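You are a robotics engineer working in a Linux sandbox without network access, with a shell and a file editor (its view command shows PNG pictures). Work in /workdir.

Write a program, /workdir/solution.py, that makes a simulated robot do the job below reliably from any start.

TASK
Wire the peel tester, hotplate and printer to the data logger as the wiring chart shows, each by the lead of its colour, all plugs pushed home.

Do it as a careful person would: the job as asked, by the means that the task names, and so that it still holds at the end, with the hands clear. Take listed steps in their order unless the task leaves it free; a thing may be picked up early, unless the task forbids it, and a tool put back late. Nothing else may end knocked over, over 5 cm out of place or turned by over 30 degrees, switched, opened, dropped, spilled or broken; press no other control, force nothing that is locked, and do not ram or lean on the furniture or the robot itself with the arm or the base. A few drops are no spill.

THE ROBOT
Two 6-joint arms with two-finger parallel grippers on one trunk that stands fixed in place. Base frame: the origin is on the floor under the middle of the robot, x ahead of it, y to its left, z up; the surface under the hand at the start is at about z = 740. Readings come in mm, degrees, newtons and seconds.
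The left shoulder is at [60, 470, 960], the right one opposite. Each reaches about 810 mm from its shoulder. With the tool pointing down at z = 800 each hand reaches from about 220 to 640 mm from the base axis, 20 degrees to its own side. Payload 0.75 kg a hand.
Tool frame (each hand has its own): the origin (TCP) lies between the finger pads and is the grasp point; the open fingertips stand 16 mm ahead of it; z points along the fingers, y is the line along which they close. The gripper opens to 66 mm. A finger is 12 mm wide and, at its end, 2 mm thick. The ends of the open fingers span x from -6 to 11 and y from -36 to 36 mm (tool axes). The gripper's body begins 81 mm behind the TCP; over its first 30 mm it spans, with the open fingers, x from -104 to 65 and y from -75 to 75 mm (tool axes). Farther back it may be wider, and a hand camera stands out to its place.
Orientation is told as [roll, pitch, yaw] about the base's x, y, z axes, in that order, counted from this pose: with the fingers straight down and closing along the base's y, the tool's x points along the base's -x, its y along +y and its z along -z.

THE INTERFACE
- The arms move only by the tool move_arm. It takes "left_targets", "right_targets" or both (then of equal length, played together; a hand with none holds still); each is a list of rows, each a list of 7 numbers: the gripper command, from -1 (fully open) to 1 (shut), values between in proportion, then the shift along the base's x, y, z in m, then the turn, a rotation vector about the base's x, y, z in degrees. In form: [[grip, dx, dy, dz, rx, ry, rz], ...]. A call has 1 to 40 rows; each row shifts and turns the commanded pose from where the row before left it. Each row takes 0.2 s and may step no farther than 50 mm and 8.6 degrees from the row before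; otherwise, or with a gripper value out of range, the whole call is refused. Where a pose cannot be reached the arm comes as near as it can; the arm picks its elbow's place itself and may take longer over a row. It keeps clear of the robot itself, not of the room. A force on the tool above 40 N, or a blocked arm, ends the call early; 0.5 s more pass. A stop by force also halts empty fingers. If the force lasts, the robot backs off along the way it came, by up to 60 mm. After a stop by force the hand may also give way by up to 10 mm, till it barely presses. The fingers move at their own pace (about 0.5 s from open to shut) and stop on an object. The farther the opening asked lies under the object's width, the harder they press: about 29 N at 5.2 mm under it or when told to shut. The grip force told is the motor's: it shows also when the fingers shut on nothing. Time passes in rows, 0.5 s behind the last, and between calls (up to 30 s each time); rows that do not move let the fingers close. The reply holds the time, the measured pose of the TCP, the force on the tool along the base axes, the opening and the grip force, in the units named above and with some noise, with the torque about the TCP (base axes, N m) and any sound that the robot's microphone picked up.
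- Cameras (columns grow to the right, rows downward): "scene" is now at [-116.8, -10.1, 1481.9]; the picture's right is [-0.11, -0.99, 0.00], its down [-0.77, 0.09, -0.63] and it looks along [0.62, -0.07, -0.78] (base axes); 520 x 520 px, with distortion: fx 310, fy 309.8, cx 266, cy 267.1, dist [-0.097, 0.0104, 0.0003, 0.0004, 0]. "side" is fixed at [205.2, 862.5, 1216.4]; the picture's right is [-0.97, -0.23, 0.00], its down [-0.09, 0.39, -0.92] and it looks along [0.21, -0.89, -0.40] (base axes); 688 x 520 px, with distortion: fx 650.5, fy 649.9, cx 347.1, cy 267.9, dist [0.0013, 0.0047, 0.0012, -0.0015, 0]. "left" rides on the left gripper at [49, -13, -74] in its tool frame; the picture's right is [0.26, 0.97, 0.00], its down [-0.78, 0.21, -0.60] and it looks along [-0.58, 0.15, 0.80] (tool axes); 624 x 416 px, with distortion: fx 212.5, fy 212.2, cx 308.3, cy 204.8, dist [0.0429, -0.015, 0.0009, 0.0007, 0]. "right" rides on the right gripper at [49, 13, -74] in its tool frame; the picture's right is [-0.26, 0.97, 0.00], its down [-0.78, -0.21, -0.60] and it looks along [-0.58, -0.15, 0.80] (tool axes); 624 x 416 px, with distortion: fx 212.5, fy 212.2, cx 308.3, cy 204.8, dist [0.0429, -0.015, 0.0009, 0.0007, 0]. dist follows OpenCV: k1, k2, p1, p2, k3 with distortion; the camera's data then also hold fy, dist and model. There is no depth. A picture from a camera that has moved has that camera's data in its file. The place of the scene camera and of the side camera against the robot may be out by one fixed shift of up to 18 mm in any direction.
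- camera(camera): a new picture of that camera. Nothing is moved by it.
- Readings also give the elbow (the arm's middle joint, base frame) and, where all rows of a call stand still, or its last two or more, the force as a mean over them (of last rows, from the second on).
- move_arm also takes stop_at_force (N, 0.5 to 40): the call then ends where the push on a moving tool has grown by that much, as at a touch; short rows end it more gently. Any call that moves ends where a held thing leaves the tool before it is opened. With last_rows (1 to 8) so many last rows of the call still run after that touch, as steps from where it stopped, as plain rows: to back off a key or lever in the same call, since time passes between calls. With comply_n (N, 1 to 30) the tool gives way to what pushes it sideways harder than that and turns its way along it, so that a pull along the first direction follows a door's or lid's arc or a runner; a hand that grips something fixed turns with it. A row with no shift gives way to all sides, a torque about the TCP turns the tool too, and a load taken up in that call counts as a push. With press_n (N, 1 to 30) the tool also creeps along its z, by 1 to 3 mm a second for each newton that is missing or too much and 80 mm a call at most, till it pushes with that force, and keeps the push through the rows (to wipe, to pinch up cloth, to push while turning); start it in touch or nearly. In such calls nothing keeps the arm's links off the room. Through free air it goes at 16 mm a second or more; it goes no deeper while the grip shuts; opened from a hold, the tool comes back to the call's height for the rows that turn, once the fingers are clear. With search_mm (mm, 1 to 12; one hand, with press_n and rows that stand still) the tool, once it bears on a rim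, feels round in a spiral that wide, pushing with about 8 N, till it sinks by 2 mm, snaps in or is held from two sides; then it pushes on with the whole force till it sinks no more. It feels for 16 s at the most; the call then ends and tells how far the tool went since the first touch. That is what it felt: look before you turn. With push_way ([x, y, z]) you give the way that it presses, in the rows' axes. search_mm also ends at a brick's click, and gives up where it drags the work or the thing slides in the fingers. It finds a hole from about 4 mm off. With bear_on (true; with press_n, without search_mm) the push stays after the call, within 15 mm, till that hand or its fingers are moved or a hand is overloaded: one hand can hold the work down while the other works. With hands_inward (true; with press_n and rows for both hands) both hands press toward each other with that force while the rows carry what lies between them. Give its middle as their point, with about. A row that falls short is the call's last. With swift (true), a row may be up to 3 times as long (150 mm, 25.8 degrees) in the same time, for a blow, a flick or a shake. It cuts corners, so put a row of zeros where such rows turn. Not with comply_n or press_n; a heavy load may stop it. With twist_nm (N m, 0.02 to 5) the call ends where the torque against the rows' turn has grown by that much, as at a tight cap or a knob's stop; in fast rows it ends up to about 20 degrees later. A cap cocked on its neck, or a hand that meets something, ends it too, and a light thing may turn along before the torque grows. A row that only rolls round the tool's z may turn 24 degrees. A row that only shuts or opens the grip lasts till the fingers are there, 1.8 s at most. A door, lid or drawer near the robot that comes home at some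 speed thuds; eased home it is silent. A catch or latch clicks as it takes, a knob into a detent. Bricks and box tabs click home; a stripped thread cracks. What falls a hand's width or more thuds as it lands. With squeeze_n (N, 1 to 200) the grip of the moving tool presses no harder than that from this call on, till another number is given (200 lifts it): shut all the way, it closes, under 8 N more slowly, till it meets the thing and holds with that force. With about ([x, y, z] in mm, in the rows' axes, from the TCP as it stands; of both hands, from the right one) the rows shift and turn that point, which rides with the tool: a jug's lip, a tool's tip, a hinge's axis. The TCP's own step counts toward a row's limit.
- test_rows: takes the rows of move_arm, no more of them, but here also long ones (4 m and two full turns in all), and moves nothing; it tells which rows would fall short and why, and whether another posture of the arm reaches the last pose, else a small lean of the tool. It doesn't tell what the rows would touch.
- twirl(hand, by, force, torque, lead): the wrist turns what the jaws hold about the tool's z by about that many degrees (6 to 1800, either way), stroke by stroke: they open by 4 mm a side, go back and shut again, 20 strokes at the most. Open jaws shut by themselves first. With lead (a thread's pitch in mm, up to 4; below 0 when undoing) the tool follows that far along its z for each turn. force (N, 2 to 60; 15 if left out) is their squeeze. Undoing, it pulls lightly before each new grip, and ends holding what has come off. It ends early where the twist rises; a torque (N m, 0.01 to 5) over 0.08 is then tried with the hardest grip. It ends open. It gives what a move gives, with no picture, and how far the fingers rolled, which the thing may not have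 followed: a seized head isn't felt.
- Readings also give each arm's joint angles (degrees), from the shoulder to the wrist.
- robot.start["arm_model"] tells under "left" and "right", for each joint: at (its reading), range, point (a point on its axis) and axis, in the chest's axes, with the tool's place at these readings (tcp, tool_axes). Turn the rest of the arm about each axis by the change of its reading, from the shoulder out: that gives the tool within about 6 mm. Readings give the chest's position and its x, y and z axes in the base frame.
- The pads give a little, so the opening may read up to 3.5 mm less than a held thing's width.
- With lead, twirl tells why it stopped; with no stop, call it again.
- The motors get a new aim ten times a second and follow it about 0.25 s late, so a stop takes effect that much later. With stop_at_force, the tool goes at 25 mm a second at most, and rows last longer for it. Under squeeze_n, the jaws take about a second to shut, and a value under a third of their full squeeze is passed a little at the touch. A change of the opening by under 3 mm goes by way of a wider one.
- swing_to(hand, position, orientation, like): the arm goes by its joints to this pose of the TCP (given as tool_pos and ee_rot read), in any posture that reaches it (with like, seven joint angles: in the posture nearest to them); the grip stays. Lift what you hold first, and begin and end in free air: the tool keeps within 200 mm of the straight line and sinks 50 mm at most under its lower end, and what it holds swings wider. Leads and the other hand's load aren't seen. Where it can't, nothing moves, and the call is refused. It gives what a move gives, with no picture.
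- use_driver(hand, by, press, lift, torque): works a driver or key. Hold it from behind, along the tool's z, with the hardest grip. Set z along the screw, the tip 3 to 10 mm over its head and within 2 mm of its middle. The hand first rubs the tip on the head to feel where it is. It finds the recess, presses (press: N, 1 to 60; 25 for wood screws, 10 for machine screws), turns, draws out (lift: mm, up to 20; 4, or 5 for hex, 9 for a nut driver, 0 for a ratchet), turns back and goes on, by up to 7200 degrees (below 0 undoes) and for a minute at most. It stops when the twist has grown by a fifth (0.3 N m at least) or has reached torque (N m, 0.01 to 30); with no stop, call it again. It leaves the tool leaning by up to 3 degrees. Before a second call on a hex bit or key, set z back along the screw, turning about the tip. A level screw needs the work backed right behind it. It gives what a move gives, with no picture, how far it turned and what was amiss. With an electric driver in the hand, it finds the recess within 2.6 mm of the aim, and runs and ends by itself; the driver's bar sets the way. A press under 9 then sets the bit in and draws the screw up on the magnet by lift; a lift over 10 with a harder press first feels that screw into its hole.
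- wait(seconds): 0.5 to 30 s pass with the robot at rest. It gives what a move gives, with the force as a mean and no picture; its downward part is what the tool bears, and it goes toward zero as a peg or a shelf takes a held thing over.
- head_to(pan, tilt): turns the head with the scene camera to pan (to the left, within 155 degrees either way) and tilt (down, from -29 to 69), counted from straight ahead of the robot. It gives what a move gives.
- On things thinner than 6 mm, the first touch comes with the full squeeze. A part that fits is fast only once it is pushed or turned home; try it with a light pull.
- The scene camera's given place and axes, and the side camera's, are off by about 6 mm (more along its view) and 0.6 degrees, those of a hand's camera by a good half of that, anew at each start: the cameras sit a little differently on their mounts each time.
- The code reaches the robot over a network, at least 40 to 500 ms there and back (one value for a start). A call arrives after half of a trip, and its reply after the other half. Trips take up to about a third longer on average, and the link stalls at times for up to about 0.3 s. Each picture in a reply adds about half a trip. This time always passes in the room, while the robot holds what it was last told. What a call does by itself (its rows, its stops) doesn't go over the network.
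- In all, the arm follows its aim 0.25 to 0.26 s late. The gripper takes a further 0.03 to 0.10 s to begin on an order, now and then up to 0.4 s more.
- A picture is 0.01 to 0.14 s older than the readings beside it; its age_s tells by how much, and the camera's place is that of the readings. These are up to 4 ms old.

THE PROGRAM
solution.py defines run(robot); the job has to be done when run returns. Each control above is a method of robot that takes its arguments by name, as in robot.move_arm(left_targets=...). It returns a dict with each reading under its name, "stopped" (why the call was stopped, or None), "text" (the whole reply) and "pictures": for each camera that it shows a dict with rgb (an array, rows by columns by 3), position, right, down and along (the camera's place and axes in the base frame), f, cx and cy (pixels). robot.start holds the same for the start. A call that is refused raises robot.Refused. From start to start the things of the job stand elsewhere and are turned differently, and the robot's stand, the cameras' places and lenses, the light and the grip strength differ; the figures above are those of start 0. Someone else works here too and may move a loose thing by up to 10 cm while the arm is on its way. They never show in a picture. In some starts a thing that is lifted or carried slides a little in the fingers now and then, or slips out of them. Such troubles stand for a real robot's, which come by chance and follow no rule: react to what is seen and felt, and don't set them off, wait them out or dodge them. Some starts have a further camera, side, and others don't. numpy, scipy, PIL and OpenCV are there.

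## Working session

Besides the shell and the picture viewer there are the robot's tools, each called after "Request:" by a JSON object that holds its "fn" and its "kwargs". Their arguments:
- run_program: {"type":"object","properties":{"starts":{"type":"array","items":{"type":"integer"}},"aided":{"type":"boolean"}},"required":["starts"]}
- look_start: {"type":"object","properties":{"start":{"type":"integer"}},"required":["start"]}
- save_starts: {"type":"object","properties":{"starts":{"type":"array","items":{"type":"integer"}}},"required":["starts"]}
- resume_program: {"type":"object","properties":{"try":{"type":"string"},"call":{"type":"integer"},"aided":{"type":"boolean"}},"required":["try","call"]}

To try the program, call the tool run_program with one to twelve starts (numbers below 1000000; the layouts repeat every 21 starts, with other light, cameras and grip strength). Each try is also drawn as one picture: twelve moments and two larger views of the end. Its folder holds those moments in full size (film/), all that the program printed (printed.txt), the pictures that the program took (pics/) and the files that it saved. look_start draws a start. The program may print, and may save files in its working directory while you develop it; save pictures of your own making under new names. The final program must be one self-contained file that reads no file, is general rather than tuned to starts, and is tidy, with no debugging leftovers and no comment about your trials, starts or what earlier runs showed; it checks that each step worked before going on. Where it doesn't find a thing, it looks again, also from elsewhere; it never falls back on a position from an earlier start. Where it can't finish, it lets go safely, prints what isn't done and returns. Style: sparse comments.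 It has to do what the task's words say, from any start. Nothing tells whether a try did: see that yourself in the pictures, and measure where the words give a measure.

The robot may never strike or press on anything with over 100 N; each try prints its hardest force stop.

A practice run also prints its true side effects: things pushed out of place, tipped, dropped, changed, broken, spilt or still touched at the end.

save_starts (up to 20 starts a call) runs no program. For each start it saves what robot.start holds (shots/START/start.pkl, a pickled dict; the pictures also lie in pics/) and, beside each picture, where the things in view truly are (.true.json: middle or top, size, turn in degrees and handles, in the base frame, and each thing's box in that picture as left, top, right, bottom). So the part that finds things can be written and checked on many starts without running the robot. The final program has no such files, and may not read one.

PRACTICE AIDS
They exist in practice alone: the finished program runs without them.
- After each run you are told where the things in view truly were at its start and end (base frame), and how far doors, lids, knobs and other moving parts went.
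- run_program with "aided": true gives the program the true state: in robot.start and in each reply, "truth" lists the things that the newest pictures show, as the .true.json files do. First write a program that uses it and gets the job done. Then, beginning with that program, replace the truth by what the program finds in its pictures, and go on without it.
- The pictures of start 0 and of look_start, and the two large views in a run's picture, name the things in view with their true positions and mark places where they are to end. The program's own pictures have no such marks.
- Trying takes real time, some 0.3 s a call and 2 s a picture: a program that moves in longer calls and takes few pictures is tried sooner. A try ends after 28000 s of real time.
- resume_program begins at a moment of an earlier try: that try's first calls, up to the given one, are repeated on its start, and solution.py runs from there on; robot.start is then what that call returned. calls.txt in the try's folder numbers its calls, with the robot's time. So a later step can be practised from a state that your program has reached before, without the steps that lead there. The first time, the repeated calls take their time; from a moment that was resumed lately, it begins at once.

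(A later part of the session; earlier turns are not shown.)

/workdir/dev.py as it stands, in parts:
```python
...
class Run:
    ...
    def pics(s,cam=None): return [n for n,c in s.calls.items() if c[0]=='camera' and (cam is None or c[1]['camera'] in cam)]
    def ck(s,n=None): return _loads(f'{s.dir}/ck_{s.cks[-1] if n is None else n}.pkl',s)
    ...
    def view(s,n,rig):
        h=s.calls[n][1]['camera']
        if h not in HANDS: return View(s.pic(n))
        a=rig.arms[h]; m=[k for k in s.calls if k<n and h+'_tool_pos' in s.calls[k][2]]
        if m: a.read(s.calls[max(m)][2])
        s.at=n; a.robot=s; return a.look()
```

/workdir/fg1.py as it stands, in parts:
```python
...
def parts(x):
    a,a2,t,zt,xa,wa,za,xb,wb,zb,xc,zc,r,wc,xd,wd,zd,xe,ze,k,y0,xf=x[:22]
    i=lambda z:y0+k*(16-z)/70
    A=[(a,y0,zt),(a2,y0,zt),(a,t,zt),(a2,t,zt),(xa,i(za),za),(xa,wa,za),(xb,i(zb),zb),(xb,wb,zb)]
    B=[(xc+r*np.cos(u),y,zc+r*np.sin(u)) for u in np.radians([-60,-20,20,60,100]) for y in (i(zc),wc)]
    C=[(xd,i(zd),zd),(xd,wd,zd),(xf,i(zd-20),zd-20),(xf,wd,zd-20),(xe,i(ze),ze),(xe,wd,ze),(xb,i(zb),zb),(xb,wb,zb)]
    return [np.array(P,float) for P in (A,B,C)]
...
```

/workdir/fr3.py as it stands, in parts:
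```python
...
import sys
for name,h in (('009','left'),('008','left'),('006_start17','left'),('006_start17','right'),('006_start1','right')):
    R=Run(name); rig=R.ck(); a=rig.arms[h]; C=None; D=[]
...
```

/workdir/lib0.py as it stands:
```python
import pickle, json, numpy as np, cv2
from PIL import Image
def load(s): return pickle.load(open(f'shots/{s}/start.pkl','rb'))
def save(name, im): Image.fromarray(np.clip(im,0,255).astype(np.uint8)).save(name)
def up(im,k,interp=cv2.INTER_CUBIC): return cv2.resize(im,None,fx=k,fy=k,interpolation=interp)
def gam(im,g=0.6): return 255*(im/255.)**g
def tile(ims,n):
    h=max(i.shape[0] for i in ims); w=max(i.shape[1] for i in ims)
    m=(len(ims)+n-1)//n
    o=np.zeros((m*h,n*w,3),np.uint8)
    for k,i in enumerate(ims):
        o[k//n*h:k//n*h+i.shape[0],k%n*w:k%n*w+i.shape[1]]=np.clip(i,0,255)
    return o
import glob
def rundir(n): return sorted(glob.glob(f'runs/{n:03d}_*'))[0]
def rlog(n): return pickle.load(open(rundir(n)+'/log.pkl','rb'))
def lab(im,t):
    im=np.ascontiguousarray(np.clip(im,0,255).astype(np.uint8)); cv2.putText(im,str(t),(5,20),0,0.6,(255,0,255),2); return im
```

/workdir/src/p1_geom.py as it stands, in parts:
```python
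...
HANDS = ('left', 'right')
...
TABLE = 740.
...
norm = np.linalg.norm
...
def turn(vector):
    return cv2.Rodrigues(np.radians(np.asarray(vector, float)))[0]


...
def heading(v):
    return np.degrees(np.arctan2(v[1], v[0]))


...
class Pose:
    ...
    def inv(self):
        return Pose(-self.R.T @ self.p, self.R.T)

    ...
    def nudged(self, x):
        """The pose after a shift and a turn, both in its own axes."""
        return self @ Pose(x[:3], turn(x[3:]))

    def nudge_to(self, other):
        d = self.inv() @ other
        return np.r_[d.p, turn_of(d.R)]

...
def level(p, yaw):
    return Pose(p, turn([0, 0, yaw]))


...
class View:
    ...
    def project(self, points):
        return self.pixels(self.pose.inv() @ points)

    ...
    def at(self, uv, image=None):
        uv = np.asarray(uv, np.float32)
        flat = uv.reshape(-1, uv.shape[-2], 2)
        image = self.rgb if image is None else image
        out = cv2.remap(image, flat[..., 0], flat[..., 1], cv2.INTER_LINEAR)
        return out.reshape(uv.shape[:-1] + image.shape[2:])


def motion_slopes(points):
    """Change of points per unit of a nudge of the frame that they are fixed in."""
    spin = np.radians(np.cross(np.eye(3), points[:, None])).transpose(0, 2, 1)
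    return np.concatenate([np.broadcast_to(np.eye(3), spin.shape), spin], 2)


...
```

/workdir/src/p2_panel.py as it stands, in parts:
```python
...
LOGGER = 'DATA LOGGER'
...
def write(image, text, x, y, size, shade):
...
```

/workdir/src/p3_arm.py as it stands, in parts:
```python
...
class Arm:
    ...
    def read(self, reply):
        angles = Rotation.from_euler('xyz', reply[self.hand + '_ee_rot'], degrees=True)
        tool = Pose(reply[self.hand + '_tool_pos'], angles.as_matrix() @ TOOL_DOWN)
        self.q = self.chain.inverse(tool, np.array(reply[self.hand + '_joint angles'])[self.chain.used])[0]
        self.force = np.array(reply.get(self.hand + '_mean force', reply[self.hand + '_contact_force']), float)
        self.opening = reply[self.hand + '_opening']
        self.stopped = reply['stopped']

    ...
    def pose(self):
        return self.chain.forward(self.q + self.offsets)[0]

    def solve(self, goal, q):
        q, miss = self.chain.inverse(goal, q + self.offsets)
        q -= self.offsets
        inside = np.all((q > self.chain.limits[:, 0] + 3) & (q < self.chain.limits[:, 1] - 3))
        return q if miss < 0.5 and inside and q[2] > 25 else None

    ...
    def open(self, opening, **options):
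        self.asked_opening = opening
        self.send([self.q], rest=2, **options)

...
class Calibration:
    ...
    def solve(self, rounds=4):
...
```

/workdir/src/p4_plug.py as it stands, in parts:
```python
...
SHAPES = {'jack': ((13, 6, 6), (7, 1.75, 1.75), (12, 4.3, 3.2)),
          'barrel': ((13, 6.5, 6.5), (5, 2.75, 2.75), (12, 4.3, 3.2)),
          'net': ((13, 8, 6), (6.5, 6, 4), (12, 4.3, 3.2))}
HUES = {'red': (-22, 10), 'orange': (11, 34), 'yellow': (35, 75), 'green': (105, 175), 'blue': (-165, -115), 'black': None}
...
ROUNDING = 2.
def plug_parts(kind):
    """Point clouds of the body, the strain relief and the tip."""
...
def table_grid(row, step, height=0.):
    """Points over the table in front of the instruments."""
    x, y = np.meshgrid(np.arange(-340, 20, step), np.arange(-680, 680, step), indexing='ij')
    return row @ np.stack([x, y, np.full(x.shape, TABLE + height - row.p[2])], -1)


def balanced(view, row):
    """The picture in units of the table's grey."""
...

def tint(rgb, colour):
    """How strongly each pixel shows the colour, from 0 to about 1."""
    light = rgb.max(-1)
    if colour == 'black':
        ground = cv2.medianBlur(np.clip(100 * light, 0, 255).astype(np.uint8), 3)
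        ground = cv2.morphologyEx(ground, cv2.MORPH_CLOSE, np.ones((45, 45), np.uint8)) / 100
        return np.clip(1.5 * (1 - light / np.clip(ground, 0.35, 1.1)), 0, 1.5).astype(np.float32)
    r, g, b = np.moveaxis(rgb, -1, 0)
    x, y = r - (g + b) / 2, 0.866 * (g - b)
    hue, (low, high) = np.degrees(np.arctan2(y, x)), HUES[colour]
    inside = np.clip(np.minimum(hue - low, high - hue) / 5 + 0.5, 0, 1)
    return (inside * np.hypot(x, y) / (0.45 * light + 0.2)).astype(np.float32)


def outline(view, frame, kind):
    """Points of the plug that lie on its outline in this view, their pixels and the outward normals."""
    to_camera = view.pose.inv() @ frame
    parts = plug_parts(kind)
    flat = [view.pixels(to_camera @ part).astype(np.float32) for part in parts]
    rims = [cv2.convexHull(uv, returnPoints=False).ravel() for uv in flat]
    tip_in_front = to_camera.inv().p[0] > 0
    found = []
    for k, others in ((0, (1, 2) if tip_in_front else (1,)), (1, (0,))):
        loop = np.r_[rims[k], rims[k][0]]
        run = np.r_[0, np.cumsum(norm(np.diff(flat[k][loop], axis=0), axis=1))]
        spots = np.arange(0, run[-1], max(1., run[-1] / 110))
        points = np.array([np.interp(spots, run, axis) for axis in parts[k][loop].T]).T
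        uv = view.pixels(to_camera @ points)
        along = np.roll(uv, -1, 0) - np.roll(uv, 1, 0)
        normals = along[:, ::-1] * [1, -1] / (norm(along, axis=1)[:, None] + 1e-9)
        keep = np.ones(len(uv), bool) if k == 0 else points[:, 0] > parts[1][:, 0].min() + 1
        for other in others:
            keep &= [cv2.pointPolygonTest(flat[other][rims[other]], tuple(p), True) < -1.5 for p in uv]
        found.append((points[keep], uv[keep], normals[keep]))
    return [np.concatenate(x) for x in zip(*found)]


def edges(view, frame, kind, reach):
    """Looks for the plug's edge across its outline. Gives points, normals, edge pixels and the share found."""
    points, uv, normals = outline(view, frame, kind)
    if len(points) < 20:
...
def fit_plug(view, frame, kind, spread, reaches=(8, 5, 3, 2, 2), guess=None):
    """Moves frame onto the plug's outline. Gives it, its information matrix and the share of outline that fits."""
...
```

View /workdir/v/a.png

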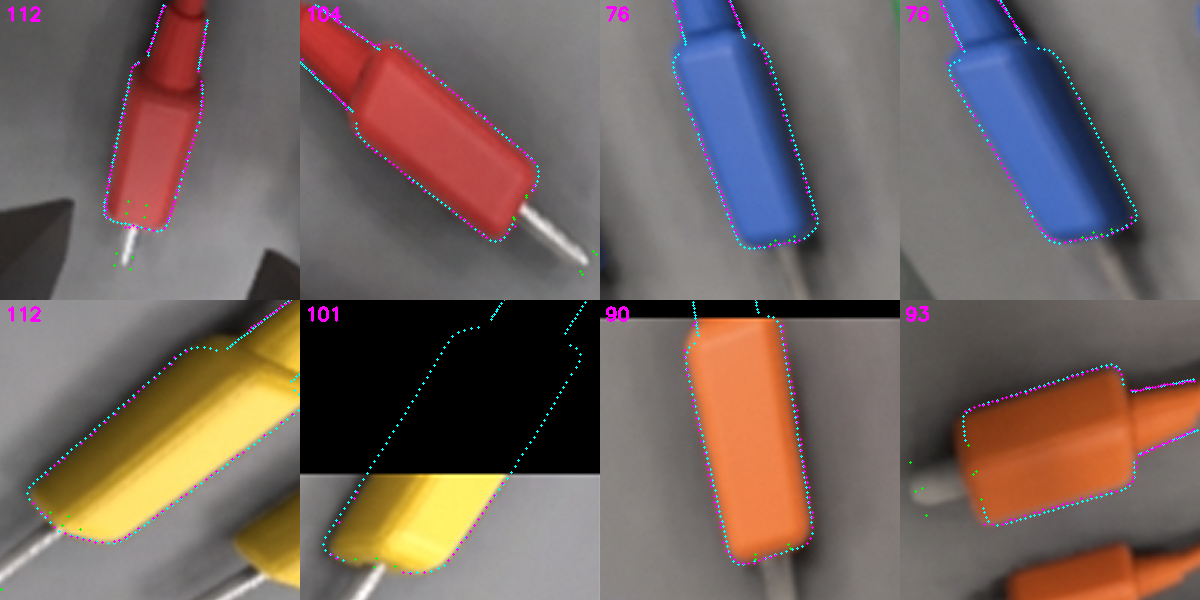

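```bash
cd /workdir && python3 - <<'E'
s=open('src/p4_plug.py').read()
a=s.index('def tint('); b=s.index('def outline(')
s=s[:a]+'''def tint(rgb, colour):
    """How strongly each pixel shows the colour, from 0 to about 1."""
    light = rgb.max(-1)
    if colour == 'black':
        return np.clip(1.5 * (1 - light), -0.3, 1.2)
    r, g, b = np.moveaxis(rgb, -1, 0)
    x, y = r - (g + b) / 2, 0.866 * (g - b)
    hue, (low, high) = np.degrees(np.arctan2(y, x)), HUES[colour]
    inside = np.clip(np.minimum(hue - low, high - hue) / 5 + 0.5, 0, 1)
    return (inside * np.hypot(x, y) / (0.5 * light + 0.1)).astype(np.float32)


@functools.lru_cache
def plug_kernel(yaw):
    """Weights on a 2 mm grid that answer to a plug's body, bare beside and ahead, with its lead behind."""
    grid = np.stack(np.meshgrid(*[2. * np.arange(-20, 21)] * 2, indexing='ij'), -1) @ turn([0, 0, yaw])[:2, :2]
    kernel = np.zeros((41, 41))
    for weight, x, y, half_x, half_y in ((1, 0, 0, 11, 5.5), (-0.5, 0, 15, 13, 3), (-0.4, 21, 0, 3, 6),
                                         (0.3, -25, 0, 8, 2.5), (-0.3, -25, 12, 8, 3)):
        patch = np.clip((half_x - abs(grid[..., 0] - x)) / 2 + 0.5, 0, 1) * np.clip(
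            (half_y - abs(abs(grid[..., 1]) - y)) / 2 + 0.5, 0, 1)
        kernel += weight * patch / patch.sum()
    return kernel.astype(np.float32)


def spot_plugs(view, row, count=4):
    """Scores and frames of what looks most like plugs on the table."""
    grid = table_grid(row, 2, 7)
    uv = view.project(grid)
    free = view.at(uv, view.free) > 0.99
    image = np.minimum(view.at(uv, view.signal), 1) * free
    yaws = range(0, 360, 15)
    scores = np.array([cv2.filter2D(image, -1, plug_kernel(yaw)) for yaw in yaws])
    best = scores.max(0) * cv2.erode(free.astype(np.uint8), np.ones((9, 9), np.uint8))
    best[-14:] = 0
    found = []
    for _ in range(count):
        _, top, _, (j, i) = cv2.minMaxLoc(best)
        cv2.circle(best, (j, i), 7, 0, -1)
        found.append((top, level(grid[i, j], heading(row.R[:, 0]) + yaws[scores[:, i, j].argmax()])))
    return found


'''+s[b:]
open('src/p4_plug.py','w').write(s)
E
cat > devp.py <<'E'
import copy
KIND={'red':'jack','blue':'jack','yellow':'jack','black':'barrel','orange':'barrel','green':'net'}
def draw(v,f,kind,k=5,half=45):
    pts,uv,n=outline(v,f,kind); c=np.rint(v.project(f.p)).astype(int)
    M=np.array([[k,0,k*(half-c[0])+k/2-.5],[0,k,k*(half-c[1])+k/2-.5]],float)
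    im=cv2.warpAffine(v.rgb,M,(2*half*k,2*half*k),flags=cv2.INTER_CUBIC); im=np.clip(im,0,255).astype(np.uint8)
    for p in uv: cv2.circle(im,tuple(np.rint(M@np.r_[p,1]).astype(int).tolist()),1,(0,255,255),-1)
    for p in edges(v,f,kind,2)[2]: cv2.circle(im,tuple(np.rint(M@np.r_[p,1]).astype(int).tolist()),1,(255,0,255),-1)
    for p in v.project(f@plug_parts(kind)[2]): cv2.circle(im,tuple(np.rint(M@np.r_[p,1]).astype(int).tolist()),1,(0,255,0),-1)
    return im
E
cat > t4.py <<'E'
exec(open('dev.py').read()); exec(open('devp.py').read())
rig=Run('006_start1').ck(70)
for a in rig.arms.values(): a.frames=rig.frames
row=rig.frames[LOGGER]
S=[]
for rn,ns in (('007',None),('008',(73,77,81))):
  r=Run(rn)
  for n in ns or r.pics(HANDS):
    v0=r.view(n,rig); rgb=balanced(v0,row)
    for col,kind in KIND.items():
        v=copy.copy(v0); v.signal=tint(rgb,col)
        for sc,f in spot_plugs(v,row):
            if sc<0.45 or norm(f.p-v.pose.p)>260: continue
            g,I,sh=fit_plug(v,f,kind,[8,8,.5,1,1,15],(8,5,3,2,2),level([*f.p[:2],TABLE+SHAPES[kind][0][2]],heading(f.R[:,0])))
            print(n,col,round(norm(f.p-v0.pose.p)),round(sc,2),g.p.round(1),round(heading(g.R[:,0]),1),f.nudge_to(g)[[0,1,5]].round(),round(sh,2))
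            if sh>.4: S.append((n,col,kind,v,g,sh))
import numpy
from scipy.optimize import least_squares
for kind in SHAPES:
    D=[(v,g,edges(v,g,kind,4)) for n,col,k,v,g,sh in S if k==kind and norm(g.p-v.pose.p)<190]
    tip=SHAPES[kind][1]
    def res(x):
        global ROUNDING
        SHAPES[kind]=(tuple(x[:3]),tip,(12,x[3],x[4])); ROUNDING=x[5]; parts=plug_parts(kind); out=[]
        for i,(v,g,(pts,nn,px,_)) in enumerate(D):
            d=x[6+3*i:9+3*i]; f=level([g.p[0]+d[0],g.p[1]+d[1],TABLE+x[2]],heading(g.R[:,0])+d[2])
            isb=pts[:,0]>pts[:,0][np.abs(pts[:,1:]).max(1)>4.6].min()-.01
            for part,m in ((0,isb),(1,~isb)):
                uv=v.project(f@parts[part]); out.append((px[m]*nn[m]).sum(1)-(nn[m]@uv.T).max(1))
        return np.concatenate(out)
    x0=np.r_[SHAPES[kind][0],4.3,3.2,2,np.zeros(3*len(D))]
    o=least_squares(res,x0,loss='cauchy',f_scale=.5,max_nfev=15,diff_step=None); print(kind,len(D),o.x[:6],np.median(np.abs(o.fun)))
    res(o.x)
sel=[]
for col in ('green','black','orange'):
    sel+=sorted([s for s in S if s[1]==col],key=lambda s:norm(s[4].p-s[3].pose.p))[:4]
save('v/a.png',tile([lab(draw(v,fit_plug(v,g,kind,[8,8,.5,1,1,15])[0],kind,3,50),n) for n,col,kind,v,g,sh in sel],4))
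E
time python3 t4.py
```

```text
73 blue 203 1.2 [ 274.  -289.   745.9] -88.9 [-2.  1.  1.] 0.66
73 blue 190 1.14 [ 313.5 -287.8  745.8] -89.1 [-1.  0.  1.] 0.72
73 blue 202 1.0 [ 271.3 -274.1  746. ] 108.0 [-3.  2. 18.] 0.22
73 blue 190 0.97 [ 315.  -275.7  746. ] 78.1 [ -2.  -1. -12.] 0.28
73 black 246 1.03 [ 221.7 -373.8  746.5] -1.5 [-1.  1. -1.] 0.33
73 black 256 0.73 [ 214.  -373.9  746.5] 0.0 [ 4.  6. 15.] 0.3
73 black 199 0.62 [ 285.5 -311.   746.5] -81.3 [10.  2.  9.] 0.25
73 orange 224 1.26 [ 460.  -356.3  746.7] -102.1 [-3.  2.  3.] 0.76
73 orange 248 1.25 [ 499.  -365.8  746.6] -103.5 [-3.  1.  2.] 0.68
73 orange 247 0.97 [ 503.5 -355.5  746.5] 52.7 [-1. -1. -7.] 0.2
73 orange 222 0.97 [ 465.8 -343.9  746.5] 54.6 [ 2. -2. -5.] 0.24
73 green 185 0.73 [ 350.1 -283.4  745.8] -83.0 [-2. -1. -8.] 0.76
73 green 187 0.67 [ 389.8 -278.3  745.7] 97.3 [ 1. -1. -7.] 0.55
73 green 185 0.65 [ 350.8 -273.1  746. ] 78.0 [ -2.  -1. -12.] 0.18
76 blue 148 1.2 [ 274.8 -288.8  746. ] -87.6 [-2.  1.  3.] 0.45
76 blue 129 1.07 [ 313.8 -287.6  745.3] -88.3 [-2.  0.  2.] 0.6
76 blue 147 1.02 [ 269.7 -292.5  746. ] 83.0 [-18.   4.  -7.] 0.0
76 blue 129 0.92 [ 314.6 -275.3  746. ] 78.7 [ -2.  -1. -11.] 0.2
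76 black 189 0.89 [ 228.8 -344.9  746.5] -0.7 [ 2.  2. -0.] 0.27
76 black 211 0.85 [ 200.4 -345.   746.5] -151.2 [-5. -1. -1.] 0.18
76 black 143 0.8 [ 285.3 -301.2  746.4] -81.5 [2. 2. 9.] 0.28
76 black 199 0.74 [ 206.3 -344.7  746.6] -0.3 [ -5.  -1. -15.] 0.4
76 orange 202 1.16 [ 499.9 -365.5  746.5] -100.8 [ 17.  -3. -10.] 0.73
76 orange 172 1.08 [ 460.1 -356.3  746.4] -102.3 [ 16.  -3. -12.] 0.82
76 orange 164 0.83 [ 467.6 -270.9  746.5] 91.1 [23. -2.  1.] 0.0
76 orange 197 0.76 [ 508.1 -343.1  746.5] 44.3 [ -9.  -8. -30.] 0.09
76 green 122 0.64 [ 350.1 -283.5  745.5] -83.3 [-2.  1. -8.] 0.64
76 green 126 0.61 [ 389.6 -278.5  745.7] 95.7 [  4.  -3. -24.] 0.31
79 black 207 0.79 [ 521.1 -274.2  746.5] 105.6 [-0.  5.  1.] 0.31
79 black 208 0.67 [ 527.6 -303.6  746.5] 173.0 [-3.  2.  8.] 0.24
79 black 169 0.66 [ 441.4 -365.7  746.5] -101.6 [ 4. -1.  4.] 0.3
79 black 228 0.65 [ 517.6 -396.9  746.5] 111.3 [-5. -0. -8.] 0.21
79 orange 176 1.22 [ 458.2 -357.1  746.8] -102.9 [-3.  0.  2.] 0.72
79 orange 207 1.13 [ 497.6 -367.   746.6] -105.1 [ -3.  -1. -15.] 0.73
79 orange 171 1.01 [ 459.1 -342.8  746.5] 105.2 [ 3. -1.  1.] 0.28
79 orange 200 1.0 [ 497.9 -352.9  746.5] 107.5 [ 3. -2.  3.] 0.3
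79 green 126 0.87 [ 389.1 -278.4  745.6] -81.4 [-2. -2. -6.] 0.54
79 green 121 0.73 [ 349.3 -283.1  745.8] -81.7 [-2. -0.  9.] 0.64
79 green 126 0.62 [ 389.7 -266.   746. ] 78.3 [ -0.  -0. -11.] 0.13
79 green 125 0.5 [ 390.8 -292.1  745.8] -83.5 [-2.  3.  7.] 0.0
83 blue 227 0.87 [ 216.4 -174.7  746.1] -43.3 [-8.  0.  2.] 0.2
83 blue 246 0.74 [ 229.2 -146.7  746.1] -55.8 [-8. -1.  5.] 0.12
83 orange 200 1.21 [ 495.9 -359.7  746.4] -105.0 [ 15.  -3. -15.] 0.17
83 orange 167 1.17 [ 460.6 -345.5  746.2] -101.1 [  1.  -1. -11.] 0.28
83 orange 229 0.87 [ 512.  -247.   746.5] -94.2 [ -2.  13. -19.] 0.0
83 orange 236 0.87 [ 504.9 -235.8  746.5] 139.0 [ 1. -7. 49.] 0.0
83 green 142 0.79 [ 388.8 -278.2  745.5] -82.6 [ 0. -1. -7.] 0.56
83 green 123 0.73 [ 349.  -282.8  745.6] -84.3 [-1.  3.  6.] 0.4
83 green 150 0.64 [ 390.2 -263.1  746. ] 67.9 [ 1. -2. -7.] 0.15
83 green 133 0.56 [ 350.1 -265.9  746. ] 75.4 [4. 0. 1.] 0.16
87 blue 244 1.12 [ 315.1 -287.6  745.9] -87.8 [-2. -0.  3.] 0.53
87 blue 250 0.92 [ 310.6 -270.7  746. ] 112.5 [-2.  5. 23.] 0.22
87 orange 183 1.11 [ 460.5 -358.2  746.6] -101.3 [-2.  1.  4.] 0.48
87 orange 187 1.0 [ 498.8 -366.9  746.7] 76.5 [1. 0. 2.] 0.61
87 orange 183 0.72 [ 462.9 -347.6  746.5] 64.2 [ -1.  -6. -25.] 0.34
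87 orange 184 0.68 [ 455.6 -371.3  746.5] -117.3 [ -2.  -2. -12.] 0.18
87 green 225 0.53 [ 350.3 -281.6  745.9] -84.8 [ -5.   4. -24.] 0.7
90 black 161 0.82 [ 365.8 -304.   746.5] -90.3 [-2.  2. 15.] 0.0
90 black 185 0.69 [ 325.3 -307.2  747. ] -105.4 [0. 0. 0.] 0.0
90 black 158 0.59 [ 366.3 -325.   746.5] -77.2 [ 5.  5. 13.] 0.18
90 black 258 0.48 [ 232.8 -394.7  747. ] 14.6 [0. 0. 0.] 0.0
90 orange 120 1.0 [ 460.  -356.6  746.8] 77.7 [ 2. -1.  3.] 0.37
90 orange 126 0.76 [ 497.1 -373.   746.4] -104.0 [-2.  2.  1.] 0.53
90 orange 121 0.69 [ 455.5 -370.6  746.5] -115.5 [ -1.  -2. -10.] 0.16
93 black 196 0.9 [ 524.2 -254.6  746.6] 91.8 [2. 1. 2.] 0.35
93 black 215 0.81 [ 521.7 -221.7  746.6] 102.1 [-5.  4. 12.] 0.36
93 black 184 0.74 [ 523.  -292.8  746.6] -94.3 [ 0. -2. -4.] 0.34
93 black 190 0.73 [ 520.5 -275.1  746.4] -75.5 [ -0.  -6. -15.] 0.3
93 orange 126 1.22 [ 459.5 -357.1  746.1] -102.5 [-2.  2.  3.] 0.67
93 orange 161 1.07 [ 497.7 -366.3  746.8] -102.9 [ -2.  -3. -13.] 0.74
93 orange 128 0.98 [ 463.9 -345.6  746.4] 50.2 [-1. -1. -9.] 0.15
93 orange 159 0.96 [ 505.4 -352.2  746.5] 43.5 [  1.  -5. -16.] 0.17
98 red 182 0.99 [447.8 397.4 746.2] 92.8 [-3. -0.  3.] 0.71
98 red 188 0.81 [487.3 404.6 745.9] -86.4 [ 1. -0.  4.] 0.31
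98 red 183 0.62 [448.1 412.5 746. ] 82.4 [-2. -2. -7.] 0.23
98 yellow 213 0.79 [341.8 358.9 746. ] -86.2 [-0.  0. 19.] 0.33
101 red 120 0.95 [447.8 397.3 746.2] 93.7 [-3. -0.  4.] 0.73
101 red 128 0.5 [485.8 414.5 746. ] -81.5 [-3.  1. -6.] 0.12
101 red 121 0.5 [447.9 413.6 745.9] 83.5 [-0. -2. -6.] 0.16
101 blue 253 0.87 [427.9 629.1 746. ] 15.3 [ 3.  7. 16.] 0.31
101 yellow 161 0.49 [341.5 368.  745.9] -86.7 [ -3.   3. -11.] 0.1
104 red 128 1.26 [487.8 398.7 746.1] 93.1 [-3. -0.  4.] 0.71
104 red 120 1.2 [447.7 397.5 746.2] 93.4 [-3.  0.  4.] 0.65
104 red 121 1.0 [448.1 386.2 746. ] -95.7 [-0. -2. -5.] 0.22
104 red 129 0.95 [489.4 388.6 746. ] -74.0 [-1. -0.  1.] 0.19
104 blue 252 0.89 [428.6 627.9 746. ] 15.4 [-1.  6. 16.] 0.28
104 blue 258 0.88 [397.8 636.5 746. ] -61.7 [-11.  -3.  14.] 0.0
104 black 121 0.59 [462.1 396.7 746.5] -143.4 [ 1.  1. -8.] 0.0
104 black 136 0.54 [505.9 407.6 747. ] 179.6 [0. 0. 0.] 0.0
104 black 159 0.53 [527.  341.9 746.5] 100.9 [ 0.  2. 11.] 0.26
104 black 177 0.51 [521.5 276.  746.4] -108.7 [29. -0. -3.] 0.0
108 red 127 1.29 [448.4 396.4 745.7] 93.0 [-2. -1.  3.] 0.53
108 red 147 1.29 [488.4 398.8 745.8] 92.6 [-1. -1.  3.] 0.48
108 red 137 1.11 [451.2 380.4 746. ] -70.8 [4. 1. 5.] 0.21
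108 red 155 1.09 [491.1 384.3 746. ] -66.4 [2. 1. 9.] 0.21
108 yellow 166 0.8 [382.7 336.2 746. ] 87.4 [ 2.  3. -2.] 0.27
108 black 190 1.01 [453.2 315.1 746.5] 79.1 [-4.  3.  4.] 0.41
112 red 123 1.25 [448.5 396.1 745.8] 93.4 [0. 1. 4.] 0.62
112 red 117 1.16 [488.4 398.3 746.1] 93.1 [-3. -1.  4.] 0.79
112 red 116 1.02 [451.4 381.5 746. ] -69.4 [ 0. -0.  6.] 0.18
112 red 108 0.92 [489.6 387.9 746. ] -76.8 [-2.  0. -1.] 0.35
112 yellow 152 1.16 [381.3 355.6 745.3] 94.4 [ -3.   1. -10.] 0.64
112 yellow 149 1.08 [379.6 353.4 746. ] -70.2 [-10.  -1.   5.] 0.0
112 yellow 182 0.65 [348.9 360.  746. ] -168.3 [-3.  3. 12.] 0.15
112 yellow 156 0.56 [376.5 372.1 746. ] 120.4 [ 0.  3. 16.] 0.0
112 black 141 0.92 [392.5 342.2 746.5] -82.5 [-4. -1.  8.] 0.31
112 black 143 0.9 [393.4 362.1 746.5] 82.4 [ 2.  0. -7.] 0.25
112 black 116 0.74 [459.3 389.7 746.5] 79.0 [2. 1. 4.] 0.22
112 black 171 0.72 [356.7 356.2 746.5] -85.7 [  0.  -1. -10.] 0.29
73 red 121 1.25 [488.  398.9 745.4] 93.7 [-3. -0.  4.] 0.59
73 red 114 1.18 [448.5 396.7 746.1] 93.0 [1. 1. 3.] 0.74
73 red 113 0.98 [487.1 386.5 746. ] -100.7 [1. 2. 5.] 0.15
73 red 106 0.96 [450.6 381.9 746. ] -75.1 [-0. -1.  0.] 0.35
73 yellow 119 1.21 [382.5 355.4 745.9] 94.1 [-1.  3.  4.] 0.64
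73 yellow 149 1.14 [342.2 351.7 745.7] 93.1 [ -3.   0. -12.] 0.63
73 yellow 117 1.07 [386.  341.8 746. ] -64.0 [-1.  1. 11.] 0.19
73 yellow 145 1.06 [343.1 342.7 746. ] -67.8 [-3. -2.  8.] 0.2
73 black 112 0.89 [396.  361.8 746.6] -86.0 [-25.   2.   4.] 0.2
73 black 137 0.89 [358.9 338.6 746.5] -85.6 [-4.  4.  5.] 0.24
73 black 115 0.88 [394.1 357.6 746.5] 86.9 [-1. -1. -3.] 0.14
73 black 139 0.82 [357.5 358.9 746.5] 87.1 [ 2. -2. -2.] 0.2
77 red 95 1.18 [487.7 392.2 745.9] 89.4 [ 5.  0. -0.] 0.3
77 red 97 1.1 [448.2 395.9 746.2] 93.3 [-2. -0.  4.] 0.73
77 red 84 0.89 [451.4 376.2 745.9] -74.4 [2. 1. 1.] 0.18
77 red 86 0.86 [486.  374.6 746. ] -106.4 [-1.  0. -1.] 0.11
77 yellow 108 1.14 [381.2 355.5 744.8] 93.7 [ -3.  -1. -11.] 0.59
77 yellow 100 1.05 [386.7 340.8 746.2] -59.8 [-2.  2. 16.] 0.09
77 yellow 140 1.0 [336.8 360.4 746. ] 130.1 [ 3.  1. -5.] 0.12
77 yellow 127 0.67 [349.9 353.4 746.1] -33.9 [-4. -1. -4.] 0.11
77 black 97 0.91 [396.2 359.8 746.5] 83.4 [ 3. -1. -6.] 0.11
77 black 95 0.87 [396.4 334.9 746.4] -72.3 [-1.  3. 18.] 0.23
81 red 126 1.25 [488.2 398.5 745.7] 92.4 [-3. -0.  3.] 0.54
81 red 123 0.96 [441.7 410.4 746. ] 85.8 [10. -2. -4.] 0.36
81 red 117 0.95 [488.4 389.9 745.8] -86.4 [-4.  1.  4.] 0.27
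81 red 112 0.85 [493.2 376.7 746.1] -83.3 [-5.  4.  7.] 0.18
81 yellow 126 1.21 [382.6 355.3 746. ] 94.0 [-1.  3.  4.] 0.65
81 yellow 156 1.12 [342.  351.5 745.4] 93.3 [ -3.   0. -11.] 0.62
81 yellow 124 1.05 [385.3 343.5 746. ] -65.4 [-3.  1. 10.] 0.16
81 yellow 151 1.05 [345.8 339.9 746. ] -61.7 [-1.  1. 14.] 0.14
81 black 119 0.88 [395.8 362.1 746.5] -85.3 [-26.   2.   5.] 0.17
81 black 144 0.87 [359.2 333.6 746.5] -85.6 [-1.  4.  5.] 0.27
81 black 122 0.87 [395.1 356.1 746.5] 84.6 [-2. -2. -5.] 0.25
81 black 145 0.82 [357.6 356.9 746.5] 87.2 [ 2. -2. -2.] 0.2
jack 20 [13.66  6.01  6.24  4.17  3.06  3.16] 0.2692716460559339
barrel 7 [14.11  6.85  6.73  4.36  3.17  3.59] 0.25911439645477685
net 6 [13.41  7.76  6.    3.94  2.73  2.8 ] 0.15422445929536366
real	0m36.161s
user	0m35.853s
sys	0m0.304s
```

View /workdir/v/a.png

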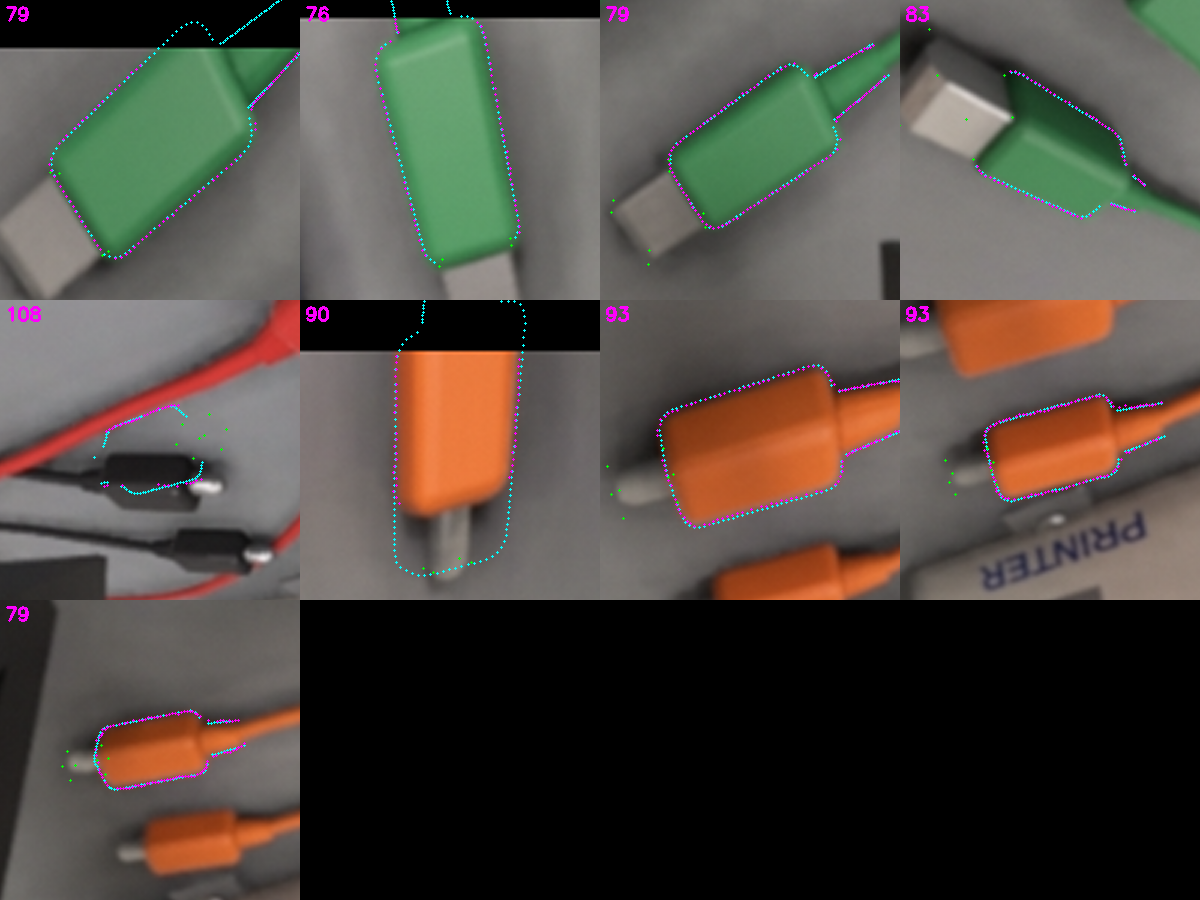

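```bash
cd /workdir && cat > src/p4_plug.py <<'E'

# ---------------------------------------------------------------- plugs

# A plug's frame: origin in the middle of its body, x toward its tip. Half sizes of the body and of the tip.
SHAPES = {'jack': ((13.4, 6, 6), (7, 1.75, 1.75)), 'barrel': ((13.8, 6.5, 6.5), (5, 2.75, 2.75)),
          'net': ((13.3, 7.5, 6), (6.5, 6, 4))}
# Span of hues and usual saturation.
COLOURS = {'red': (-22, 10, 0.6), 'orange': (11, 34, 0.68), 'yellow': (35, 75, 0.62), 'green': (105, 175, 0.4),
           'blue': (-165, -115, 0.62), 'black': None}
CORNERS = np.array(list(itertools.product((1, -1), repeat=3)), float)


@functools.lru_cache
def plug_parts(kind):
    """Point clouds of the rounded body, the strain relief and the tip."""
    body, tip = SHAPES[kind]
    ball = np.array([p for p in itertools.product((0, 0.5, 1), repeat=3) if max(p) == 1])
    ball /= norm(ball, axis=1)[:, None]
    ring = np.array([turn([a, 0, 0])[:, 1] for a in range(0, 360, 20)])
    return ((CORNERS[:, None] * (np.array(body) + 2.6 * (ball - 1))).reshape(-1, 3),
            np.r_[4 * ring - [body[0], 0, 0], 3 * ring - [body[0] + 11, 0, 0]],
            CORNERS * tip + [body[0] + tip[0], 0, 0])


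def table_grid(row, step, height=0.):
    """Points over the table in front of the row of instruments."""
    x, y = np.meshgrid(np.arange(-360, 20, step), np.arange(-700, 700, step), indexing='ij')
    return row @ np.stack([x, y, np.full(x.shape, TABLE + height - row.p[2])], -1)


def balanced(view, row):
    """The picture in units of the table's grey."""
    uv = view.project(table_grid(row, 6)[12:-5])
    seen = view.at(uv)[view.at(uv, view.free) > 0.99]
    if len(seen) < 100:
        seen = view.rgb[view.free > 0]
    return view.rgb / (np.median(seen, axis=0) + 1).astype(np.float32)


def tint(rgb, colour):
    """How strongly each pixel shows the colour, from 0 to about 1."""
    light = rgb.max(-1)
    r, g, b = np.moveaxis(rgb, -1, 0)
    x, y = r - (g + b) / 2, 0.866 * (g - b)
    saturation = np.hypot(x, y) / (0.85 * light + 0.2)
    if colour == 'black':
        return np.clip(-np.log(0.85 * light + 0.1) - 2 * np.maximum(saturation - 0.12, 0), 0, 2)
    hue, (low, high, usual) = np.degrees(np.arctan2(y, x)), COLOURS[colour]
    return np.clip(np.minimum(hue - low, high - hue) / 5 + 0.5, 0, 1) * saturation / usual


@functools.lru_cache
def plug_kernel(yaw):
    """Weights on a 2 mm grid that answer to a plug's body, bare beside and ahead, with its lead behind."""
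    grid = np.stack(np.meshgrid(*[2. * np.arange(-20, 21)] * 2, indexing='ij'), -1) @ turn([0, 0, yaw])[:2, :2]
    kernel = np.zeros((41, 41))
    for weight, x, y, half_x, half_y in ((1, 0, 0, 11, 5.5), (-0.7, 0, 15, 13, 3), (-0.3, 21, 0, 3, 6),
                                         (0.3, -25, 0, 8, 2.5), (-0.3, -25, 12, 8, 3)):
        patch = np.clip((half_x - abs(grid[..., 0] - x)) / 2 + 0.5, 0, 1) * np.clip(
            (half_y - abs(abs(grid[..., 1]) - y)) / 2 + 0.5, 0, 1)
        kernel += weight * patch / patch.sum()
    return kernel.astype(np.float32)


def spot_plugs(view, row, count):
    """Scores and frames of what looks most like plugs on the table."""
    grid = table_grid(row, 2, 7)
    uv = view.project(grid)
    free = (view.at(uv, view.free) > 0.99) & (norm(grid - view.pose.p, axis=2) < view.range)
    image = np.minimum(view.at(uv, view.signal), 1.2)
    yaws = range(0, 360, 15)
    scores = np.array([cv2.filter2D(image, -1, plug_kernel(yaw)) for yaw in yaws])
    best = scores.max(0) * cv2.erode(free.astype(np.uint8), np.ones((7, 7), np.uint8))
    best[-14:] = 0
    found = []
    for _ in range(count):
        _, top, _, (j, i) = cv2.minMaxLoc(best)
        if top < 0.2:
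            break
        yaw = yaws[scores[:, i, j].argmax()]
        cv2.ellipse(best, (j, i), (5, 13), -yaw, 0, 360, 0, -1)
        found.append((top, level(grid[i, j], heading(row.R[:, 0]) + yaw)))
    return found


def outline(view, frame, kind):
    """Points of the plug that lie on its outline in this view, their pixels and the outward normals."""
    to_camera = view.pose.inv() @ frame
    parts = plug_parts(kind)
    flat = [view.pixels(to_camera @ part).astype(np.float32) for part in parts]
    rims = [cv2.convexHull(uv, returnPoints=False).ravel() for uv in flat]
    tip_in_front = to_camera.inv().p[0] > SHAPES[kind][0][0]
    spacing = cv2.arcLength(flat[0][rims[0]], True) / 90 + 1e-3
    found = []
    for k, others in ((0, (1, 2) if tip_in_front else (1,)), (1, (0,))):
        loop = np.r_[rims[k], rims[k][0]]
        run = np.r_[0, np.cumsum(norm(np.diff(flat[k][loop], axis=0), axis=1))]
        spots = np.linspace(0, run[-1], int(np.clip(run[-1] / spacing, 8, 90)), endpoint=False)
        points = np.array([np.interp(spots, run, axis) for axis in parts[k][loop].T]).T
        uv = view.pixels(to_camera @ points)
        along = np.roll(uv, -1, 0) - np.roll(uv, 1, 0)
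        normals = along[:, ::-1] * [1, -1] / (norm(along, axis=1)[:, None] + 1e-9)
        keep = np.ones(len(uv), bool) if k == 0 else points[:, 0] > parts[1][:, 0].min() + 1
        for other in others:
            keep &= [cv2.pointPolygonTest(flat[other][rims[other]], tuple(p), True) < -1.5 for p in uv]
        found.append((points[keep], uv[keep], normals[keep]))
    return [np.concatenate(x) for x in zip(*found)]


def match_plug(view, frames, kind, reach):
    """Slides each frame's outline over the picture. Gives the frame, moved in its plane, that fits best."""
    best = (-np.inf, frames[0])
    shifts = np.stack(np.meshgrid(*[np.arange(-reach, reach + 1, 1.5)] * 2), -1).reshape(-1, 1, 2)
    for frame in frames:
        _, uv, normals = outline(view, frame, kind)
        if len(uv) < 20:
            continue
        uv, normals = uv[::2] + shifts, normals[::2]
        fall = view.at(uv - 1.8 * normals, view.signal) - view.at(uv + 1.8 * normals, view.signal)
        score = (np.clip(fall, -0.3, 0.6) * (view.at(uv, view.free) > 0.99)).mean(1)
        if score.max() > best[0]:
            slopes = (view.slopes(view.pose.inv() @ frame.p) @ view.pose.R.T @ frame.R)[:, :2]
            best = (score.max(), frame @ Pose([*np.linalg.lstsq(slopes, shifts[score.argmax(), 0], rcond=0.1)[0], 0]))
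    return best[1]


def edges(view, frame, kind, reach):
    """Looks for the plug's edge across its outline. Gives points, normals, edge pixels and the share found."""
    points, uv, normals = outline(view, frame, kind)
    if len(points) < 20:
        return points[:0], normals[:0], uv[:0], 0.
    steps = np.arange(-reach - 2.5, reach + 2.6, 0.5)
    profile = view.at(uv[:, None] + steps[:, None] * normals[:, None], view.signal)
    fall = (profile[:, :-2] - profile[:, 2:])[:, 3:-3]
    contrast = profile[:, :-8] - profile[:, 8:]
    offsets = steps[4:-4]
    merit = fall * np.clip(contrast / (profile[:, :-8] + 0.05) / 0.6, 0, 1) * (1 - 0.5 * (offsets / reach) ** 2)
    rows, best = np.arange(len(uv)), 1 + merit[:, 1:-1].argmax(1)
    before, peak, after = (fall[rows, best + k] for k in (-1, 0, 1))
    offset = offsets[best] + 0.25 * np.clip((after - before) / np.maximum(2 * peak - before - after, 1e-3), -1, 1)
    pixels = uv + offset[:, None] * normals
    good = (view.at(pixels, view.free) > 0.99) & (contrast[rows, best] > 0.18) & (peak >= np.maximum(before, after))
    return points[good], normals[good], pixels[good], np.mean(good & (np.abs(offset - 0.3) < 1.4))


class Plug:
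    """Where a plug is thought to be: its frame, the covariance of a nudge of it, and how much outline fitted."""

    def __init__(self, kind, frame, cover, share=0.):
        self.kind, self.frame, self.share = kind, frame, share
        self.cover = np.diag(np.square(cover, dtype=float)) if np.ndim(cover) == 1 else cover

    def loosened(self, spread):
        return Plug(self.kind, self.frame, self.cover + np.diag(np.square(spread)), self.share)

    def seen_from(self, pose):
        return Plug(self.kind, pose.inv() @ self.frame, self.cover, self.share)

    def drawn_to(self, frame, spread):
        """Takes in that the plug lies at frame, within spread."""
        gain = self.cover @ np.linalg.inv(self.cover + np.diag(np.square(spread)))
        return Plug(self.kind, self.frame.nudged(gain @ self.frame.nudge_to(frame)), self.cover - gain @ self.cover,
                    self.share)

    def fitted(self, view, reaches=(5, 3, 2), start=None):
        """Takes in the outline in this view, which may be blurred outward all round."""
        frame, prior = start or self.frame, np.eye(7) / 0.6 ** 2
        prior[:6, :6] = np.linalg.inv(self.cover)
        for reach in reaches:
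            points, normals, pixels, _ = edges(view, frame, self.kind, reach)
            if len(points) < 12:
                return Plug(self.kind, self.frame, self.cover)
            blur = 0.3
            for scale in (reach, reach / 2, reach / 3):
                to_camera = view.pose.inv() @ frame
                c = to_camera @ points
                miss = ((pixels - view.pixels(c)) * normals).sum(1) - blur
                J = np.c_[(normals[:, None] @ view.slopes(c) @ to_camera.R @ motion_slopes(points))[:, 0], np.ones(len(c))]
                JW = J.T / (1 + (miss / scale) ** 2 / 2) ** 2
                step = np.linalg.solve(JW @ J + prior, JW @ miss + prior @ np.r_[frame.nudge_to(self.frame), 0.3 - blur])
                frame, blur = frame.nudged(step[:6]), blur + step[6]
        return Plug(self.kind, frame, np.linalg.inv(JW @ J + prior)[:6, :6], edges(view, frame, self.kind, 2)[3])


def lying(frame, kind):
    return level([*frame.p[:2], TABLE + SHAPES[kind][0][2]], heading(frame.R[:, 0]))


def loose_plugs(view, row, kind):
    """The plugs on the table in a near view, best first."""
    plugs = []
    for _, guess in spot_plugs(view, row, 5):
        guess = lying(guess, kind)
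        guesses = [guess.nudged([0, 0, 0, 0, 0, a + b]) for a in (0, 180) for b in (-24, -12, 0, 12, 24)]
        guess = match_plug(view, guesses, kind, 15)
        plugs.append(Plug(kind, guess, [10, 10, 2.5, 8, 6, 15]).fitted(view))
    plugs.sort(key=lambda plug: -plug.share)
    return [plug for i, plug in enumerate(plugs)
            if plug.share > 0.5 and all(norm(plug.frame.p - other.frame.p) > 11 for other in plugs[:i])]
E
cat > t4.py <<'E'
exec(open('dev.py').read()); exec(open('devp.py').read())
rig=Run('006_start1').ck(70)
for a in rig.arms.values(): a.frames=rig.frames
print(a.chain.limits.tolist())
row=rig.frames[LOGGER]
S=[]
for rn,ns in (('007',None),('008',(73,77,81))):
  r=Run(rn)
  for n in ns or r.pics(HANDS):
    v0=r.view(n,rig); rgb=balanced(v0,row); v0.range=230
    for col,kind in KIND.items():
        v=copy.copy(v0); v.signal=tint(rgb,col)
        for p in loose_plugs(v,row,kind):
            g=p.frame; S.append((col,round(g.p[0]/20),n,round(norm(g.p-v.pose.p)),g.p.round(1),Rotation.from_matrix(g.R).as_euler('xyz',degrees=True).round(),np.sqrt(np.diag(p.cover))[2:5].round(1),round(p.share,2)))
for s in sorted(S,key=lambda s:s[:3]): print(s[0],*s[2:])
E
time python3 t4.py
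```

```text
[[-175.0, 175.0], [-104.0, 70.0], [2.0, 178.0], [-175.0, 175.0], [-105.0, 126.0], [-175.0, 175.0]]
black 108 206 [461.9 301.  745.5] [ 2.  0. 61.] [1.9 4.9 1.7] 0.8
black 108 237 [496.6 279.1 745.3] [ 3.  0. 62.] [1.9 5.3 2.1] 0.72
black 79 215 [ 522.5 -343.   744.5] [13.  5. 85.] [1.7 6.4 3.5] 0.54
blue 73 203 [ 274.1 -288.4  746.2] [ -7.   1. -89.] [2.2 3.8 4.4] 0.79
blue 76 147 [ 274.6 -288.3  746.3] [-10.   0. -88.] [1.7 3.3 4.1] 0.74
blue 73 190 [ 313.6 -287.1  746.1] [ -6.   1. -89.] [2.3 3.  4.8] 0.85
blue 76 130 [ 314.  -286.9  746.4] [ -6.  -0. -88.] [1.4 2.7 3.6] 0.75
green 79 120 [ 349.3 -282.5  747.8] [  1.  -0. -82.] [1.8 1.8 4.8] 0.55
green 83 122 [ 348.3 -284.   747.3] [ -1.  -3. -84.] [1.7 4.3 3.2] 0.66
green 73 185 [ 350.1 -282.9  746.8] [  1.  -3. -83.] [2.4 5.1 5.6] 0.62
green 76 122 [ 350.1 -282.9  747.4] [  1.  -1. -83.] [1.7 2.1 4.5] 0.52
green 73 188 [ 389.8 -278.1  746.1] [ -1.  -0. -83.] [2.4 6.3 4.7] 0.53
green 79 124 [ 388.3 -277.9  748. ] [ -1.  -2. -83.] [1.7 3.9 3.2] 0.79
green 83 140 [ 387.8 -278.9  746.5] [  4.  -2. -84.] [1.8 4.5 2.5] 0.77
orange 73 225 [ 459.7 -357.3  746.7] [   5.   -1. -103.] [2.4 5.2 4.9] 0.57
orange 79 177 [ 459.2 -357.   745.7] [   1.   -1. -103.] [2.1 6.7 3.9] 0.8
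orange 87 183 [ 460.1 -357.1  746.3] [   1.   -1. -103.] [2.2 4.4 5.5] 0.6
orange 90 120 [ 460.  -357.4  746.6] [-5.  3. 77.] [2.  3.6 4.5] 0.6
orange 93 128 [ 459.9 -356.5  745.8] [ -10.    1. -102.] [1.1 4.  1.9] 0.71
orange 79 205 [ 498.2 -366.3  746.3] [  -1.   -1. -104.] [2.  6.7 3.3] 0.67
orange 87 187 [ 499.  -366.6  746.5] [  -0.   -0. -104.] [2.4 5.2 4.1] 0.58
orange 93 159 [ 498.1 -365.4  746.7] [  -4.   -0. -103.] [1.6 5.8 2.4] 0.71
red 73 115 [448.5 397.  745.8] [ -1.  -4. -86.] [2.  2.4 3.9] 0.59
red 77 96 [448.2 395.7 745.9] [  1.  -1. -86.] [1.6 2.3 3.2] 0.83
red 98 183 [447.9 396.6 746. ] [  1.   0. -87.] [2.4 7.3 5.9] 0.56
red 104 120 [447.7 396.8 746.7] [ 0. -0. 93.] [1.7 1.9 4.5] 0.57
red 108 130 [448.4 396.2 745.1] [-3.  1. 92.] [1.7 3.5 2.4] 0.75
red 112 124 [448.4 395.7 746. ] [ 3.  0. 94.] [2.  3.3 2.9] 0.65
red 73 121 [488.3 398.6 745.6] [-3. -0. 93.] [1.8 2.5 3.3] 0.67
red 81 125 [488.1 398.6 745.6] [-4. -1. 93.] [1.8 2.7 3.5] 0.67
red 104 129 [487.7 398.7 746.4] [-2.  1. 93.] [2.  3.4 3.8] 0.64
red 108 150 [489.  398.  744.6] [-1.  3. 90.] [1.9 4.6 2.1] 0.78
red 112 116 [488.3 398.8 745.7] [ 1.  1. 94.] [1.9 2.6 4. ] 0.69
yellow 73 147 [343.7 350.7 746.9] [-4. -1. 92.] [1.1 4.5 2.3] 0.64
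yellow 81 154 [343.4 350.7 746.7] [-1. -1. 92.] [1.2 5.3 2.3] 0.74
yellow 73 120 [383.7 354.3 747.4] [ 7. -1. 93.] [1.3 3.7 2.7] 0.64
yellow 77 105 [383.2 354.2 746.6] [-0. -2. 92.] [0.8 5.2 1.9] 0.53
yellow 81 127 [383.4 354.5 747.1] [ 6.  1. 95.] [1.6 3.6 3.5] 0.58
yellow 112 151 [382.8 354.7 746.5] [-5. -0. 94.] [1.3 4.3 2.7] 0.68
real	0m35.650s
user	0m35.134s
sys	0m0.380s
```

```bash
cd /workdir && python3 - <<'E'
s=open('src/p4_plug.py').read()
s=s.replace('''def match_plug(view, frames, kind, reach):''','''def lead_side(view, frame, shifts=0.):
    """How much more of the colour shows behind the plug than ahead of it."""
    line = np.outer(np.arange(21, 30, 2), [1, 0, 0])
    behind, ahead = (view.at(view.project(frame @ (k * line)) + shifts, view.signal) for k in (-1, 1))
    return (np.minimum(behind, 0.8) - np.minimum(ahead, 0.8)).mean(-1)


def match_plug(view, frames, kind, reach):''')
s=s.replace("(view.at(uv, view.free) > 0.99)).mean(1)\n","(view.at(uv, view.free) > 0.99)).mean(1)\n        score += 0.15 * lead_side(view, frame, shifts)\n")
s=s.replace('''        plugs.append(Plug(kind, guess, [10, 10, 2.5, 8, 6, 15]).fitted(view))
''','''        plug = Plug(kind, guess, [10, 10, 2.5, 8, 6, 15]).fitted(view)
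        if lead_side(view, plug.frame) > 0.2:
            plugs.append(plug)
''')
open('src/p4_plug.py','w').write(s)
E
cat > t4.py <<'E'
exec(open('dev.py').read()); exec(open('devp.py').read())
rig=Run('006_start1').ck(70)
for a in rig.arms.values(): a.frames=rig.frames
row=rig.frames[LOGGER]
ims=[]
for rn,n,col in (('007',104,'red'),('008',77,'red'),('008',73,'yellow'),('007',93,'orange'),('007',79,'green'),('007',108,'black')):
    r=Run(rn); v=r.view(n,rig); rgb=balanced(v,row); v.range=230; kind=KIND[col]; v.signal=tint(rgb,col)
    P=loose_plugs(v,row,kind); print([(round(p.share,2),round(heading(p.frame.R[:,0]))) for p in P])
    p=P[0]; ims.append(lab(draw(v,p.frame,kind,3,50),n))
    v.rgb=np.repeat(v.signal[...,None],3,2)*160; ims.append(draw(v,p.frame,kind,3,50))
save('v/a.png',tile(ims,4))
E
python3 t4.py
```

```text
[(np.float64(0.64), 93), (np.float64(0.57), 93)]
[(np.float64(0.82), 94)]
[(np.float64(0.64), 92), (np.float64(0.64), 93)]
[(np.float64(0.71), -102), (np.float64(0.71), -103)]
[(np.float64(0.8), -83)]
[(np.float64(0.8), 61), (np.float64(0.72), 62)]
```

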